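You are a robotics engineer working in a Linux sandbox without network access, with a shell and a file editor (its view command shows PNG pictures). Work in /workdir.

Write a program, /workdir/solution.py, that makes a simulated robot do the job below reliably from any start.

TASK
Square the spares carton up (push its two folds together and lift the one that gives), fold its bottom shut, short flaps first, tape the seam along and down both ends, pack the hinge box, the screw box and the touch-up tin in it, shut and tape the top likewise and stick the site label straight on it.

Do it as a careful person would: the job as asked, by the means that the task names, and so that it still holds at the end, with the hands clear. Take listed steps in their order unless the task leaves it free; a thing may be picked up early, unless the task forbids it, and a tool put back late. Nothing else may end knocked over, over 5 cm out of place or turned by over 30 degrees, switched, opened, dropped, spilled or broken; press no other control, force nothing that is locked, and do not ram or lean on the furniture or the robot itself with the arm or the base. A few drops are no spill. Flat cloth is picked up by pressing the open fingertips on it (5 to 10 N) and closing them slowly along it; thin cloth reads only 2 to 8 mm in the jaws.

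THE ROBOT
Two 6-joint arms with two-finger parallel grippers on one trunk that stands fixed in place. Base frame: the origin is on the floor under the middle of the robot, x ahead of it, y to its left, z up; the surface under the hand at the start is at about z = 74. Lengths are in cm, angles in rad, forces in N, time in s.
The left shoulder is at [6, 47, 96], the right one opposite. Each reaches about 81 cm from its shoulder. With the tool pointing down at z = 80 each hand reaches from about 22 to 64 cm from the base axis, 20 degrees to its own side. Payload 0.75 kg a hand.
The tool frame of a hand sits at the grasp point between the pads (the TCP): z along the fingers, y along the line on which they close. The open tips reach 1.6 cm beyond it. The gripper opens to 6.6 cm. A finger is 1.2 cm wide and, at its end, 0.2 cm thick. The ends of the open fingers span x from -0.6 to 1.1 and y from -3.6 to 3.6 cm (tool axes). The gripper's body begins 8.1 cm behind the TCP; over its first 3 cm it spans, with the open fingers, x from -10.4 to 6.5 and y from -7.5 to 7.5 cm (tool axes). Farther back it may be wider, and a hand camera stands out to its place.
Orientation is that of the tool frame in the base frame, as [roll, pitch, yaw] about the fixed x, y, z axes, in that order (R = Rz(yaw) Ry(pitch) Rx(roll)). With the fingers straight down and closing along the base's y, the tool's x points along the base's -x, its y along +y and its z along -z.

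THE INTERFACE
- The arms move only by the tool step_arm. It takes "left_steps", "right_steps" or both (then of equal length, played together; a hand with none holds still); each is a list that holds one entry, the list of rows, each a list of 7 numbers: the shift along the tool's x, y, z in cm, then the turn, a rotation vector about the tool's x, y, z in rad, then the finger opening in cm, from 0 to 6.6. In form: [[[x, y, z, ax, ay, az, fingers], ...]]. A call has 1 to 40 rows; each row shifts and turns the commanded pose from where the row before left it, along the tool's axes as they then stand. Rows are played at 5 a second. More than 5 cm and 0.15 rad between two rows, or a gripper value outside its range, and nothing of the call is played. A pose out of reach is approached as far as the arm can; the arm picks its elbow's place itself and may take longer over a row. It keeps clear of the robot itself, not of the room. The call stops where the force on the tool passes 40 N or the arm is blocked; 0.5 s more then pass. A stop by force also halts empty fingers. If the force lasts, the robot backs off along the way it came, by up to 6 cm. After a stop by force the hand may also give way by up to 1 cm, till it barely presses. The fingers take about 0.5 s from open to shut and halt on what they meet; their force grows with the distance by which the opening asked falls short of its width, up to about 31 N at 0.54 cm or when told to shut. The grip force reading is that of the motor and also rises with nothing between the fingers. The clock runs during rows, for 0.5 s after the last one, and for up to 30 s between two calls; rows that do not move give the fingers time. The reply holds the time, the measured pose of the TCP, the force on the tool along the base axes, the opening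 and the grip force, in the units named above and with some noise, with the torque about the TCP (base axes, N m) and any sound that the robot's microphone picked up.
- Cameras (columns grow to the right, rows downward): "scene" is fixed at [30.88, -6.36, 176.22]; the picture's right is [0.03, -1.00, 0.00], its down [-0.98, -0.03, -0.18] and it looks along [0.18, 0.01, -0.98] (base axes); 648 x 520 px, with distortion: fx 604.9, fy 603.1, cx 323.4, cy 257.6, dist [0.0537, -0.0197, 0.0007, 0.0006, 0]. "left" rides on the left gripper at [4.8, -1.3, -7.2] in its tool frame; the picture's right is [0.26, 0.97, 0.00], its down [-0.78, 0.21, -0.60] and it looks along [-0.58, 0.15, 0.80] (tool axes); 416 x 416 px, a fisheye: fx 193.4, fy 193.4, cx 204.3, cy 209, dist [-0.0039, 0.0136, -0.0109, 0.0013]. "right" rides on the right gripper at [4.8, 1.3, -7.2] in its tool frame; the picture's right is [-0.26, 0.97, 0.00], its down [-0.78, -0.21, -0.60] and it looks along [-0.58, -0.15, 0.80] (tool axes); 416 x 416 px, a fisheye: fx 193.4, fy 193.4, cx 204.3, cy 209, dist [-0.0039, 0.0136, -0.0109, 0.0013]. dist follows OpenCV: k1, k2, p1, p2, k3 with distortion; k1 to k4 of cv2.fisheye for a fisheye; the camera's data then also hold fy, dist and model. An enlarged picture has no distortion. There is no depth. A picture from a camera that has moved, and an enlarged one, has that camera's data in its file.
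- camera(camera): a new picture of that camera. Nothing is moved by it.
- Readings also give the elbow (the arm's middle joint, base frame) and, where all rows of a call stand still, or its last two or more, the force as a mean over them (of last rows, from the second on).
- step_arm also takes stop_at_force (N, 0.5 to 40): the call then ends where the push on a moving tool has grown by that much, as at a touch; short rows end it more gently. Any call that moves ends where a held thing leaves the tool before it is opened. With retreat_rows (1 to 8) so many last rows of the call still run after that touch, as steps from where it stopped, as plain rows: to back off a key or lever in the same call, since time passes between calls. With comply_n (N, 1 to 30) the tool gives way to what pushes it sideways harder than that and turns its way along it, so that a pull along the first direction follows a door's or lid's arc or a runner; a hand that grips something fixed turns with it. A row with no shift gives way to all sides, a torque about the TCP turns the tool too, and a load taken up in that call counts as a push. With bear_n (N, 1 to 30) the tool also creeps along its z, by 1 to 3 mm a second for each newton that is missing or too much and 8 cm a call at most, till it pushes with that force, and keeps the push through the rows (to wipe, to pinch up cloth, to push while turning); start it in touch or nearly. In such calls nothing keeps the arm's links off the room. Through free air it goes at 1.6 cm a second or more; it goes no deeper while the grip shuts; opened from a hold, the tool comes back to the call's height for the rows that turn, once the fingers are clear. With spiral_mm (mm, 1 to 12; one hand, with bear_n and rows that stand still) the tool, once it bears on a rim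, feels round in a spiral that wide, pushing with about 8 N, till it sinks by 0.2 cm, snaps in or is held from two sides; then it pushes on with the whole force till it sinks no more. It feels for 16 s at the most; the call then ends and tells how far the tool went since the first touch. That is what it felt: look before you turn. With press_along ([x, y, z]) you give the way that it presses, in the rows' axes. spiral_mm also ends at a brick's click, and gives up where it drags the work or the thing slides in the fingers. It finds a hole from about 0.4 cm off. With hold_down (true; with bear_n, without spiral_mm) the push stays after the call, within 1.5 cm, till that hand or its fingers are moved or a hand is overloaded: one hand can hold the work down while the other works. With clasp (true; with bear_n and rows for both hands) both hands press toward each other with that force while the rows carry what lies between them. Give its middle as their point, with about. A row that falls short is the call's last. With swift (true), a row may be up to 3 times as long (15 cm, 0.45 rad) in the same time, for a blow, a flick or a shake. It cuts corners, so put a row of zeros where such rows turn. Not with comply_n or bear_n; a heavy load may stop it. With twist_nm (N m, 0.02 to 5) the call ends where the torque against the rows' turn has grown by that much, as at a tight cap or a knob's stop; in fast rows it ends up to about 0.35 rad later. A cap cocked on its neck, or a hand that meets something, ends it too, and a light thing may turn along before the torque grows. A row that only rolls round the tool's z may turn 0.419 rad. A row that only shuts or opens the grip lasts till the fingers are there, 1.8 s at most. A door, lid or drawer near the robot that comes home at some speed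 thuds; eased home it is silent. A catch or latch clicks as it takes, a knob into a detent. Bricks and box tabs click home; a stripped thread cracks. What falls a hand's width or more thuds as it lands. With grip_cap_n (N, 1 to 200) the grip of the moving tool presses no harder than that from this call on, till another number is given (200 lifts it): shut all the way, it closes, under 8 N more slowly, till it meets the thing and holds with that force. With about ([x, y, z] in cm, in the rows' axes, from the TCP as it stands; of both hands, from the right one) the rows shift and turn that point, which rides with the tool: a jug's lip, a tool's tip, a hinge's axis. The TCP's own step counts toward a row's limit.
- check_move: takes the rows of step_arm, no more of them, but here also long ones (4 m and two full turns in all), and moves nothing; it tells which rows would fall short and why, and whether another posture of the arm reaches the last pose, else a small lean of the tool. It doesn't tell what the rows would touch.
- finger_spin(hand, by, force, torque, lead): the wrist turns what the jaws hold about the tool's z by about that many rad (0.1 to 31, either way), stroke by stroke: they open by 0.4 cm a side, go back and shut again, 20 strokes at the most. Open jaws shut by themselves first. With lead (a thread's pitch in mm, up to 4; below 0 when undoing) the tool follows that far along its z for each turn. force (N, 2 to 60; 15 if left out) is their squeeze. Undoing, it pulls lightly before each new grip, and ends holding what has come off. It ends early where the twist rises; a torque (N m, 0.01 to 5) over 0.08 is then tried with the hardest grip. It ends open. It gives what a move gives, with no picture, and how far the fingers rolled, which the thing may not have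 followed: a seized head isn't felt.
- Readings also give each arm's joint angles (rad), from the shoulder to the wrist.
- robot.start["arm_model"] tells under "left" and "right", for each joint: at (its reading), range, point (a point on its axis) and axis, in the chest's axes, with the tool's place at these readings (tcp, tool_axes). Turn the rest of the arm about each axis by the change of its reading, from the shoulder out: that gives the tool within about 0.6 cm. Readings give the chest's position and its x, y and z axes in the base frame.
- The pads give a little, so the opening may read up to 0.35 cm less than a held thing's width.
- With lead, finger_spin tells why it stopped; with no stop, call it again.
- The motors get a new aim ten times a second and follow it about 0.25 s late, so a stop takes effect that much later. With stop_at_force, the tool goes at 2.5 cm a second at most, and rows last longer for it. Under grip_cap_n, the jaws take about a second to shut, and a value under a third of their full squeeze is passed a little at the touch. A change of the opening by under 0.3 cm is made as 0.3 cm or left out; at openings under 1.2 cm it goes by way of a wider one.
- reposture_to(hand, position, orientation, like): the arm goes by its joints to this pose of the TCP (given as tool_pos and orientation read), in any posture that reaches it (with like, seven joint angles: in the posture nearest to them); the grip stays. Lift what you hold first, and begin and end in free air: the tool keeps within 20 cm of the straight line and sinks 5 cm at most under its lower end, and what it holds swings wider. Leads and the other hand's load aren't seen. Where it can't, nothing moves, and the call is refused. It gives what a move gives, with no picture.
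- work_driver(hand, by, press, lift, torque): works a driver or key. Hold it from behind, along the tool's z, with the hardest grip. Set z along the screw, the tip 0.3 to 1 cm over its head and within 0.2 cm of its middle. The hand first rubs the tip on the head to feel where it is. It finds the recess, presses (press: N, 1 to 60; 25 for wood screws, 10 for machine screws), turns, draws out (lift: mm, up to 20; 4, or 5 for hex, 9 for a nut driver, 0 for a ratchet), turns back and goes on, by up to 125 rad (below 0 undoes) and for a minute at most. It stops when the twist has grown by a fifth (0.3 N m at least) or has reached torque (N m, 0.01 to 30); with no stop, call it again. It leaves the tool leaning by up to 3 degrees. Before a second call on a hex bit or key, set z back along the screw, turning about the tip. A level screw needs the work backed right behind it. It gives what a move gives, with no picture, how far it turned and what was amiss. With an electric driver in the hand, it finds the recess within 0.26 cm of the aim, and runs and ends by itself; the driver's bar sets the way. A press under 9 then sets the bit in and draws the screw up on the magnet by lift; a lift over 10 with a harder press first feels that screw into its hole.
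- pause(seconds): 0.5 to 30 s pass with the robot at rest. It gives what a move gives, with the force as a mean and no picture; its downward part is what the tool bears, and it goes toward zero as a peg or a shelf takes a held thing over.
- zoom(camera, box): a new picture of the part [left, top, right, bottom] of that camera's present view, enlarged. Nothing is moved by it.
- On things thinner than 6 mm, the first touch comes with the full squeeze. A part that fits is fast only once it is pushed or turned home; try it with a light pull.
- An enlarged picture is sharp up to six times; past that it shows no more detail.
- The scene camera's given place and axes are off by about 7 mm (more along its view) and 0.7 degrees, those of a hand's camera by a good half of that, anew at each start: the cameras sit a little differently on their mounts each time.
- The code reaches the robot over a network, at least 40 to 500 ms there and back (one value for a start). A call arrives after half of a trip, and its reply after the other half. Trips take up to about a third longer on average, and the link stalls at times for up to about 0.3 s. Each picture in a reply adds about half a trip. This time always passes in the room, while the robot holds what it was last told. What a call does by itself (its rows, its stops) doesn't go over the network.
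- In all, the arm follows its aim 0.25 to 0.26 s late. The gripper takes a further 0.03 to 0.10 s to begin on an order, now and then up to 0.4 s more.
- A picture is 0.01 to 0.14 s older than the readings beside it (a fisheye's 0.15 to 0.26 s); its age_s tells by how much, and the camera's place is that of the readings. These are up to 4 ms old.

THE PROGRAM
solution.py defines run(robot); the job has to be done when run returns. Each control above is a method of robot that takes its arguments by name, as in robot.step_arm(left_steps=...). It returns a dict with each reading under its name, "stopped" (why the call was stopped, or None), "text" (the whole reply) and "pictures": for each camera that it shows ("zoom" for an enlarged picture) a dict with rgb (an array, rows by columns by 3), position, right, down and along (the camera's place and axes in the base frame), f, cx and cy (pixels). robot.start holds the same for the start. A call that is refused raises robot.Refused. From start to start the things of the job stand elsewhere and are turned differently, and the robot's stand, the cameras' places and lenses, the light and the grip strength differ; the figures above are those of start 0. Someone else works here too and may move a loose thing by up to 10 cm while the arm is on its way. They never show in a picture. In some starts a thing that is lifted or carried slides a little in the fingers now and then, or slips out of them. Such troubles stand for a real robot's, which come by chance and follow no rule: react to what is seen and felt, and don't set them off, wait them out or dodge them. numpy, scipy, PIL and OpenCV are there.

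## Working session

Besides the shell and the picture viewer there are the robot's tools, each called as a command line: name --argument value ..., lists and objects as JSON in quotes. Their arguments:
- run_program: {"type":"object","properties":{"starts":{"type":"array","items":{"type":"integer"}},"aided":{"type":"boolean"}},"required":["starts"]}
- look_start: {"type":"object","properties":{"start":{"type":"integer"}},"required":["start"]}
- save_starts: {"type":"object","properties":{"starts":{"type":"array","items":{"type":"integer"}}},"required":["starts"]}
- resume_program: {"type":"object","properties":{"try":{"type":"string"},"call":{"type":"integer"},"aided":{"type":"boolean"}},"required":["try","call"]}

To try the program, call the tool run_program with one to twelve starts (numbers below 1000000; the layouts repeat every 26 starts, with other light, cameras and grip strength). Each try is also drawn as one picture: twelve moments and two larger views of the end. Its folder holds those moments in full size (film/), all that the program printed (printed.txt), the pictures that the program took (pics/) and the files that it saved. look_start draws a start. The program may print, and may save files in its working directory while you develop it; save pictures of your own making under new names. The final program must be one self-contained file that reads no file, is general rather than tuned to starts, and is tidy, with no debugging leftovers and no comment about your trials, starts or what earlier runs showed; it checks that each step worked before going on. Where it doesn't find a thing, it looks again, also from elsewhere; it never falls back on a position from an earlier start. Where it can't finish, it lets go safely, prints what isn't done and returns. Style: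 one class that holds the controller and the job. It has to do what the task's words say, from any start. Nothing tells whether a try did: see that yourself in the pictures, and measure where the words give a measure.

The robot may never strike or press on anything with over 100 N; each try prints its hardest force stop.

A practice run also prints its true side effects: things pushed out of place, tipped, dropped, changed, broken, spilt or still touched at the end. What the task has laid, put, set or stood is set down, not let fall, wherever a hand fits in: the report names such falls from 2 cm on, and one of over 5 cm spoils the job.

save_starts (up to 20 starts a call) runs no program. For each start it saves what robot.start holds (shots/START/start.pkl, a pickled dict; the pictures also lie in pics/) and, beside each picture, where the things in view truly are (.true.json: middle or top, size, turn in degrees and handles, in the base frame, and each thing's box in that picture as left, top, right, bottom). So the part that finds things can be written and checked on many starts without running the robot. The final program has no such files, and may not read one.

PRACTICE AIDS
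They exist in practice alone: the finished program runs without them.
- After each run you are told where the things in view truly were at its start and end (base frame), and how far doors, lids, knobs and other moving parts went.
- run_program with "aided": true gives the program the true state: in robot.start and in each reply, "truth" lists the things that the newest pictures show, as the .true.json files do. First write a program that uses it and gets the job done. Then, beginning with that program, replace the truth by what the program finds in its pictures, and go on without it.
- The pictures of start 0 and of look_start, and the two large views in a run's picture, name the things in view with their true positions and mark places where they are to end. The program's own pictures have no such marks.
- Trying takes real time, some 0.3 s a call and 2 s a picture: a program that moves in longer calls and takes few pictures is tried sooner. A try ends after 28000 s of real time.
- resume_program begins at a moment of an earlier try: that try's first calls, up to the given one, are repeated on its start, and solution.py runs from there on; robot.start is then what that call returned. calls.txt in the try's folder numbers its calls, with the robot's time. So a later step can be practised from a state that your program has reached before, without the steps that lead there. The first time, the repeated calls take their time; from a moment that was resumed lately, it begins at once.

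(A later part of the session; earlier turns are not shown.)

View /tmp/a.png

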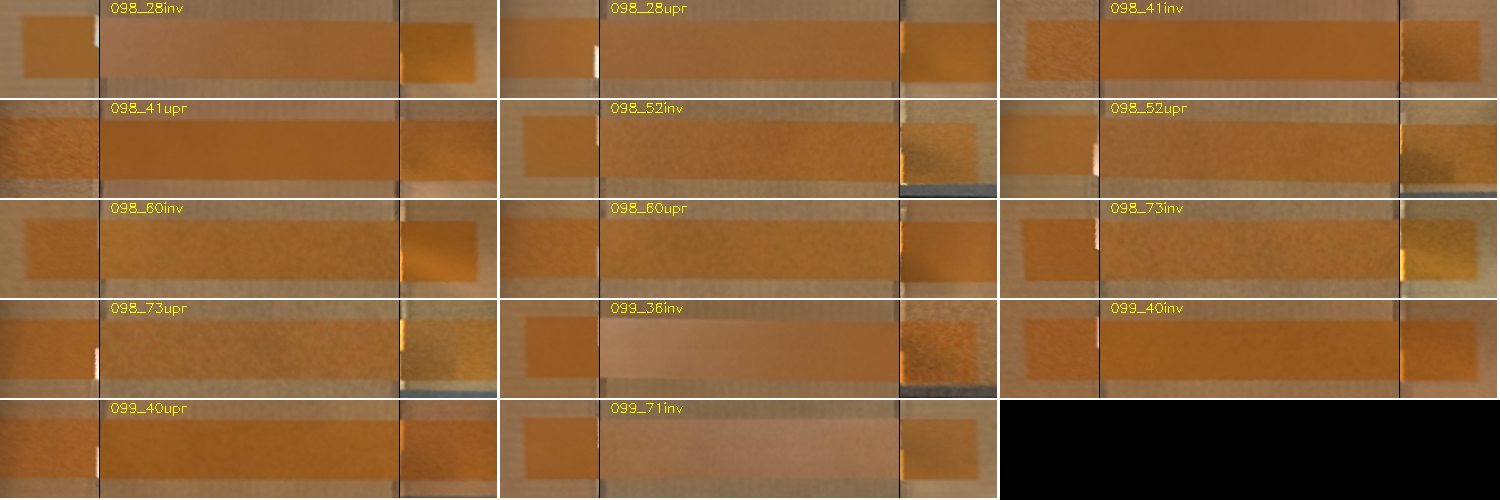

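```bash
cd /workdir/src && ls -la && wc -l *.py && cat 10_geom.py 20_shapes.py
```

```text
total 232
drwxr-xr-x  2 agent agent  4096 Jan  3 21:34 .
drwxr-xr-x 10 agent agent  4096 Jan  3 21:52 ..
-rw-r--r--  1 agent agent  7776 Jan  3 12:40 10_geom.py
-rw-r--r--  1 agent agent  6005 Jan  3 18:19 20_shapes.py
-rw-r--r--  1 agent agent 29476 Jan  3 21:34 25_scripts.py
-rw-r--r--  1 agent agent  9716 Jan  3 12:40 30_vision.py
-rw-r--r--  1 agent agent 13014 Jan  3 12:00 40_motion.py
-rw-r--r--  1 agent agent  7447 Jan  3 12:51 45_planning.py
-rw-r--r--  1 agent agent  9018 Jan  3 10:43 50_seeing.py
-rw-r--r--  1 agent agent  9039 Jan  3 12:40 55_finding.py
-rw-r--r--  1 agent agent 24904 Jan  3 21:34 60_job.py
-rw-r--r--  1 agent agent    43 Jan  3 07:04 90_run.py
-rw-r--r--  1 agent agent 13592 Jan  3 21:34 dev_overlay.py
-rw-r--r--  1 agent agent  2289 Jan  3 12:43 dry.py
-rwxr-xr-x  1 agent agent   474 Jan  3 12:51 dryall.sh
-rw-r--r--  1 agent agent   414 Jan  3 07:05 ed.py
-rw-r--r--  1 agent agent  1372 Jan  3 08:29 ev.py
-rw-r--r--  1 agent agent  2568 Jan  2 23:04 fake.py
-rw-r--r--  1 agent agent  1034 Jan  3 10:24 gv.py
-rw-r--r--  1 agent agent   389 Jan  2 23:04 mk.py
-rw-r--r--  1 agent agent  1938 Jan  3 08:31 pl.py
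-rwxr-xr-x  1 agent agent   315 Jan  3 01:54 st.sh
-rw-r--r--  1 agent agent  2747 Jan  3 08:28 vz.py
-rw-r--r--  1 agent agent  2918 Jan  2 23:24 x_collect.py
-rw-r--r--  1 agent agent  1460 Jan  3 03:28 x_crease.py
-rw-r--r--  1 agent agent   633 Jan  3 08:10 x_flip.py
-rw-r--r--  1 agent agent   569 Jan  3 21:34 x_job.py
-rw-r--r--  1 agent agent   716 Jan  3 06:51 x_label.py
-rw-r--r--  1 agent agent  3171 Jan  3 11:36 x_lever.py
-rw-r--r--  1 agent agent  1649 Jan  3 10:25 x_tape.py
   241 10_geom.py
   117 20_shapes.py
   496 25_scripts.py
   180 30_vision.py
   243 40_motion.py
   123 45_planning.py
   136 50_seeing.py
   155 55_finding.py
   454 60_job.py
     4 90_run.py
   227 dev_overlay.py
    40 dry.py
     7 ed.py
    20 ev.py
    44 fake.py
    17 gv.py
     6 mk.py
    34 pl.py
    42 vz.py
    52 x_collect.py
    20 x_crease.py
    17 x_flip.py
    19 x_job.py
    16 x_label.py
    49 x_lever.py
    32 x_tape.py
  2791 total
"""Makes up, packs, tapes and labels the spares carton with two arms.

Lengths are in cm, forces in N; joint angles are in rad, all other angles in degrees.
"""
import contextlib
import functools
import itertools
import math
import re

import cv2
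import numpy as np
from scipy.optimize import least_squares
from scipy.spatial.transform import Rotation

# ---------------------------------------------------------------- poses

X, Y, Z = np.eye(3)
TABLE = 74.0


def sin(angle):
    return math.sin(math.radians(angle))


def cos(angle):
    return math.cos(math.radians(angle))


def wrap(angle, period=360):
    return (angle + period / 2) % period - period / 2


def norm(v):
    return np.linalg.norm(v, axis=-1)


def unit(v):
    return np.asarray(v, float) / norm(v)


def Rx(angle):
    c, s = cos(angle), sin(angle)
    return np.array([[1.0, 0, 0], [0, c, -s], [0, s, c]])


def Ry(angle):
    c, s = cos(angle), sin(angle)
    return np.array([[c, 0, s], [0, 1.0, 0], [-s, 0, c]])


def Rz(angle):
    c, s = cos(angle), sin(angle)
    return np.array([[c, -s, 0], [s, c, 0], [0, 0, 1.0]])


def rotvec(R):
    return Rotation.from_matrix(R).as_rotvec()


def rotation(vector):
    return cv2.Rodrigues(np.asarray(vector, float))[0]


def axes(z, x):
    """The rotation with this z axis whose x axis is nearest to x."""
    z = unit(z)
    y = unit(np.cross(z, x))
    return np.column_stack([np.cross(y, z), y, z])


def pose(position=(0, 0, 0), R=np.eye(3)):
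    T = np.eye(4)
    T[:3, :3], T[:3, 3] = R, position
    return T


def offset(error):
    """The small move that a shift and a rotation vector make."""
    return pose(error[:3], rotation(error[3:]))


def placed(spot, z=TABLE):
    """The frame of a spot (x, y, yaw) at a height."""
    return pose([spot[0], spot[1], z], Rz(spot[2]))


def change(spot, other):
    """How far two spots differ, a turn of five degrees counting as a centimetre."""
    return norm([spot[0] - other[0], spot[1] - other[1], wrap(spot[2] - other[2]) / 5])


def inv(T):
    return pose(-T[:3, :3].T @ T[:3, 3], T[:3, :3].T)


def app(T, points):
    return np.asarray(points, float) @ T[:3, :3].T + T[:3, 3]


def shifted(T, step):
    return pose(T[:3, 3] + step, T[:3, :3])


def back(T, distance):
    return shifted(T, -distance * T[:3, 2])


def blend(A, B, t):
    R = A[:3, :3] @ rotation(rotvec(A[:3, :3].T @ B[:3, :3]) * t)
    return pose(A[:3, 3] + t * (B[:3, 3] - A[:3, 3]), R)


def apart(A, B):
    """Distance and turn (rad) between two poses."""
    turn = math.acos(min(1, max(-1, ((A[:3, :3] * B[:3, :3]).sum() - 1) / 2)))
    return float(norm(B[:3, 3] - A[:3, 3])), turn


def tip_at(point, R, tip=(0, 0, 1.6)):
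    """The tool pose that brings a point of the hand, the fingertips by default, to this place."""
    return pose(np.asarray(point, float) - R @ np.array(tip, float), R)


DOWN = axes(-Z, -X)

# ---------------------------------------------------------------- the arms

HANDS = ('left', 'right')
SIDE = {'left': 1, 'right': -1}
OTHER = {'left': 'right', 'right': 'left'}
UPPER_ARM, FOREARM, HAND, CRANK = 30.59, 30.0, 20.0, 0.1974
LIMITS = np.array([[-3.05, 3.05], [-1.815, 1.2217], [0.035, 3.106], [-3.054, 3.054], [-1.8326, 2.199], [-3.054, 3.054]])
STIFFNESS = np.array([72.0, 320.0, 260.0, 75.0, 100.0, 12.0])  # N m per rad
TRAIL_UP = np.array([3, 8, 7, 5, 5, 6]) / 1000  # how far friction holds each joint back
TRAIL_DOWN = np.array([3, 6, 10, 5, 5, 6]) / 1000
SWEEP = np.array([50, 45, 35, 15, 20, 8.0])  # how far each joint moves the hand, per rad


def shoulder(hand):
    return np.array([6.0, 47.0 * SIDE[hand], 96.0])


def footing(hand, error):
    """What an arm's being set a little off on its stand does to its poses."""
    return pose(shoulder(hand)) @ offset(error[6:12]) @ pose(-shoulder(hand))


def links(hand, q):
    """Tool pose, elbow and wrist at these joint angles."""
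    a = np.degrees(q)
    R = Rz(-SIDE[hand] * a[0])
    elbow = shoulder(hand) + R @ Ry(a[1] + math.degrees(CRANK))[:, 2] * UPPER_ARM
    R = R @ Ry(a[1] + a[2])
    wrist = elbow + R[:, 2] * FOREARM
    R = R @ Rz(-SIDE[hand] * a[3]) @ Ry(a[4]) @ Rz(-SIDE[hand] * a[5])
    return pose(wrist + R[:, 2] * HAND, R), elbow, wrist


def fk(hand, q):
    return links(hand, q)[0]


def ik(hand, T, flipped=False):
    """Joint angles with the wrist bent down or flipped over, and the reach that the arm has to spare."""
    m, s = -SIDE[hand], -1 if flipped else 1
    w = T[:3, 3] - T[:3, 2] * HAND - shoulder(hand)
    spare = UPPER_ARM + FOREARM - math.sqrt(w @ w)
    d = min(max(UPPER_ARM + FOREARM - spare, 1), UPPER_ARM + FOREARM - 1e-6)
    head, lean = math.atan2(w[1], w[0]), math.atan2(math.hypot(w[0], w[1]), w[2])
    upper = lean - math.acos((UPPER_ARM ** 2 + d * d - FOREARM ** 2) / (2 * UPPER_ARM * d)) - CRANK
    fore = lean + math.acos((FOREARM ** 2 + d * d - UPPER_ARM ** 2) / (2 * FOREARM * d))
    W = (Rz(math.degrees(head)) @ Ry(math.degrees(fore))).T @ T[:3, :3]
    return np.array([m * head, upper, fore - upper, m * math.atan2(s * W[1, 2], s * W[0, 2]),
                     s * math.acos(max(-1, min(1, W[2, 2]))), m * math.atan2(s * W[2, 1], -s * W[2, 0])]), spare


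def ik_near(hand, T, near):
    q, spare = ik(hand, T, near[4] < 0)
    return near + wrap(q - near, 2 * math.pi), spare


def give(hand, q, force, point):
    """How far the joints yield when this point of the hand exerts this force (both in tool axes)."""
    if not force.any():
        return np.zeros(6)
    T = fk(hand, q)
    lever = np.array([app(fk(hand, q + d), point) - app(T, point) for d in np.eye(6) * 1e-4]) * 100
    return lever @ (T[:3, :3] @ force) / STIFFNESS


def strength(hand, q, weight):
    """How much farther out the shoulder could still lift the arm with this weight."""
    T, _, wrist = links(hand, q)
    return 67.5 - 2.7 * weight - (0.63, 0.37) @ norm((np.array([wrist, T[:3, 3]]) - shoulder(hand))[:, :2])


def finger_balls(jaw):
    """The fingers as balls (x, y, z, radius) in the tool frame."""
    finger = np.array([(0.2, 0.1, 1.1, 0.6), (0.1, 0.3, 0.2, 0.85), (-0.2, 0.5, -1.0, 1.25), (-0.6, 0.8, -2.7, 1.7), (-1.1, 1.8, -5.6, 2.7)])
    finger[:, 1] += jaw / 2
    return np.vstack([finger, finger * [1, -1, 1, 1]])


def hand_balls(hand, jaw):
    eye = -1.3 * SIDE[hand]
    rail = [(0, y, -9.5, 1.7) for y in (-5.8, -3, 0, 3, 5.8)]
    body = [(-7.4, 0, -11.9, 3.7), (-4, 0, -12.5, 2.2), (4.8, eye, -8.2, 1.8), (3.2, eye, -10.5, 2.0), (0, 0, -13, 3.7), (0, 0, -17, 3.7)]
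    return np.vstack([finger_balls(jaw), rail, body])


def carried(T, balls):
    return np.column_stack([app(T, balls[:, :3]), balls[:, 3]])


def block(T, size):
    """An obstacle, which is a list of boxes: one of this size about the frame T."""
    return [(inv(T), np.asarray(size, float) / 2)]


def gaps(balls, obstacle):
    d = np.array([np.abs(app(T, balls[:, :3])) - half for T, half in obstacle])
    return (norm(np.maximum(d, 0)) + np.minimum(d.max(axis=2), 0)).min(axis=0) - balls[:, 3]


def gap(balls, obstacle):
    return float(gaps(balls, obstacle).min())


def gap_between(a, b):
    return float((norm(a[:, None, :3] - b[None, :, :3]) - a[:, None, 3] - b[None, :, 3]).min())


STAND = {'table': block(pose([60, 0, 64]), [200, 200, 20]), 'plate': block(pose([0, 0, 80.75]), [39, 140, 6.5]),
         'mast': block(pose([-14, 0, 110]), [12, 16, 120]),
         'shoulders': [box for hand in HANDS for box in block(pose(shoulder(hand) - 4 * Z), [16, 16, 21])]}
HAND_BALLS = len(hand_balls('left', 0))
FIXED = ('plate', 'label', 'leaflet', 'gun')  # what the work has to keep clear of
NO_LOAD = {'balls': np.zeros((0, 4)), 'point': np.array([0, 0, 1.6]), 'weight': 0.0, 'middle': np.zeros(3), 'dip': 1.1}
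REST = np.array([0.2, -0.45, 1.85, 0.0, 1.55, 0.0])

# ---------------------------------------------------------------- the things

GOODS = {'hinge box': (11.5, 5.2, 3.6), 'screw box': (7.2, 4.8, 3.8), 'tin': (5.1, 5.1, 4.0)}
RIM = {'inverted': 92.8, 'upright': 84.4}  # height of the upper long flaps' creases
LABEL_HEIGHT = 81.5
HANDLE = np.array([-3.45, -1.75, 2.3])  # where the gun is held


def part(colour, middle, size, rounded=False):
    return colour, pose(middle), np.array(size) / 2, rounded


def moved(T, parts):
    return [(colour, T @ frame, half, rounded) for colour, frame, half, rounded in parts]


def wall(rim, i, corner=90):
    """A wall's frame at the rim: x along it, y inward, z up. In the rim's frame, x along the seam, the walls stand at +x, -x, +y, -y."""
    across = cos(corner) * X + sin(corner) * Y
    middle, along = [(12 * X, across), (-12 * X, -across), (8.5 * across, -X), (-8.5 * across, X)][i]
    inward = np.array([-along[1], along[0], 0])
    return rim @ pose(middle - 0.2 * inward, np.column_stack([along, inward, Z]))


def flap(rim, i, angle, corner=90):
    """The frame of a wall's upper flap, z from the crease to the tip; it is shut at 90."""
    return wall(rim, i, corner) @ pose(-0.4 * Z * (i < 2), Rx(-angle))


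def tube(corner, upper=(0, 0, 0, 0), lower=0):
    parts = []
    for i in range(4):
        length, crease = (17, 4.7) if i < 2 else (24, 5.1)
        middle = wall(pose(-5.1 * Z), i, corner)
        parts += moved(middle, [part('card', (0, 0, 0), (length, 0.4, 2 * crease))])
        for end, angle in ((1, upper[i]), (-1, lower)):
            splayed = i > 1 and angle == 0 and min(upper) > 89
            parts += moved(middle @ pose(end * crease * Z, Rx(-end * angle)),
                           [part('any' if splayed else 'card', (0, 0, 4.3 * end), (length - 0.6, 0.4, 8.6))])
    return parts


def hull(rim, top, bottom, corner=90):
    """Points all over the carton's walls between two heights from the rim."""
    sheet = grid(np.linspace(-1, 1, 13), np.linspace(bottom, top, 13), 0).reshape(-1, 3)[:, [0, 2, 1]]
    return np.vstack([app(wall(rim, i, corner), sheet * [8.7 if i < 2 else 12.2, 1, 1]) for i in range(4)])


def footprint(spot):
    """The part of the standing carton that has to be over the table."""
    return app(placed(spot), [(x, y, 0) for x in (-7.5, 7.5) for y in (-4.5, 4.5)])


def lying(spot):
    """The bottom's rim as the carton lies on a long wall; the spot is that wall's, yaw along the tube, then the corner angle."""
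    return placed(spot) @ pose([-5.1, -8.5 * cos(spot[3]), 0.4 + 8.5 * sin(spot[3])], np.column_stack([Y, -Z, -X]))


def slipped(slip):
    """The gun's frame after it has slid along and across its handle and swung between the pads."""
    return pose(HANDLE + [slip[0], 0, slip[1]], Ry(slip[2])) @ pose(-HANDLE)


def printed(colour, size, band):
    """A box with a coloured band (middle, size) on its white lid."""
    return [part('any', (0, 0, size[2] / 2), size), part('white', (0, 0, size[2]), (*size[:2], 0.02)),
            part(colour, (*band[0], size[2]), (*band[1], 0.04))]


SHAPES = {
    'flat': [part('face', (0, -17, 1.35), (10.1, 24, 0.02)), part('face', (0, -16.85, 1.35), (27.3, 23.7, 0.02))]
    + moved(pose([0, -5, 1.35], Rx(-2)), [part('face', (0, 8.5, 0), (9.4, 17, 0.02)), part('face', (0, 8.3, 0), (26.55, 16.6, 0.02))]),
    'hinge box': printed('blue', GOODS['hinge box'], ((0, 1.89), (11.45, 1.42))),
    'screw box': printed('red', GOODS['screw box'], ((2.59, 0), (2.03, 4.8))),
    'tin': [part('green', (0, 0, 4), (3.53, 3.53, 0.02), True)],
    'gun': [part('red', (3.65, 0.9, 5.5), (7.56, 7.56, 0.02), True), part('orange', (3.65, 0.9, 5.3), (11, 11, 0.02), True),
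            part('red', (-8.7, -1.75, 2.8), (12.9, 2.05, 3.2))],
    'leaflet': [part('paper', (1, 0, 0.3), (2, 42, 0.02)), part('any', (7, 0, 0.3), (10, 50, 0.02))],
    'label': [part('pale', (0, 0, 7.5), (11.5, 7.7, 0.02)), part('dark', (2.6, 0, 3.7), (11.8, 12, 7.4))],
    'hanging label': moved(pose((RIM['upright'] - TABLE + 7.8) * Z, Ry(35)), [part('plain', (5.7, 0, 0), (11.4, 7.6, 0.02))]),
    'stuck label': [part('plain', (5.7, 0, RIM['upright'] - TABLE), (11.4, 7.6, 0.02))],
}
BULK = {'gun': [((-8.5, -1.75, 0), (13.6, 2.4, 9.6)), ((11, -3.5, 0), (9, 6, 11.6)),
                *(((3.65, 0.9, 0), (*size, 11.6)) for size in ((11, 5), (8.6, 8.6), (5, 11)))],
        'leaflet': [((13, 0, -9.5), (34, 42, 20))],
        'label': [((2.6, 0, 0), (11.8, 12, 15)), ((0, 0, 0), (11.5, 7.7, 15))], 'tin': [((0, 0, 2), (4.8, 4.8, 4))]}


def shape(name, spot):
    """A thing's parts: colour, frame, half sizes and whether it is a disc."""
    if name == 'lying':
        return moved(lying(spot), tube(spot[3]))
    if name == 'slip':
        return moved(slipped(spot), SHAPES['gun'])
    if name in RIM:
        return moved(placed(spot, RIM[name]), tube(spot[3], spot[4:], 90 * (name == 'upright')))
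    return moved(placed(spot), SHAPES[name])


def bulk(name, spot):
    """The room that a thing takes up, as an obstacle."""
    frame = placed(spot)
    if name in BULK:
        lean = pose(R=Ry(-60 * (name == 'leaflet')))
        return [box for middle, size in BULK[name] for box in block(frame @ lean @ pose(middle), size)]
    signs = np.array(list(itertools.product((-1, 1), repeat=3)))
    corners = np.vstack([app(inv(frame) @ p[1], signs * p[2]) for p in shape(name, spot)])
    low, high = corners.min(axis=0) * [1, 1, 0], corners.max(axis=0)
    return block(frame @ pose((low + high) / 2), high - low)


CARTON = ('flat', 'lying', 'inverted', 'upright')
SEARCH = {'flat': ((44, -13, 0), 22), 'label': ((57, 14, 0), 22), 'leaflet': ((68, -20, 0), 18), 'gun': ((49, -55, 0), 20),
          **dict.fromkeys(GOODS, ((44, 18, 0), 30))}  # the part of the bench in which each thing is first looked for
TURNS = {'flat': range(-48, 49, 4), 'label': range(-60, 61, 6), 'leaflet': range(-20, 21, 2), 'gun': range(-54, 61, 6),
         'hinge box': range(0, 360, 10), 'screw box': range(0, 360, 12), 'tin': [0]}
```

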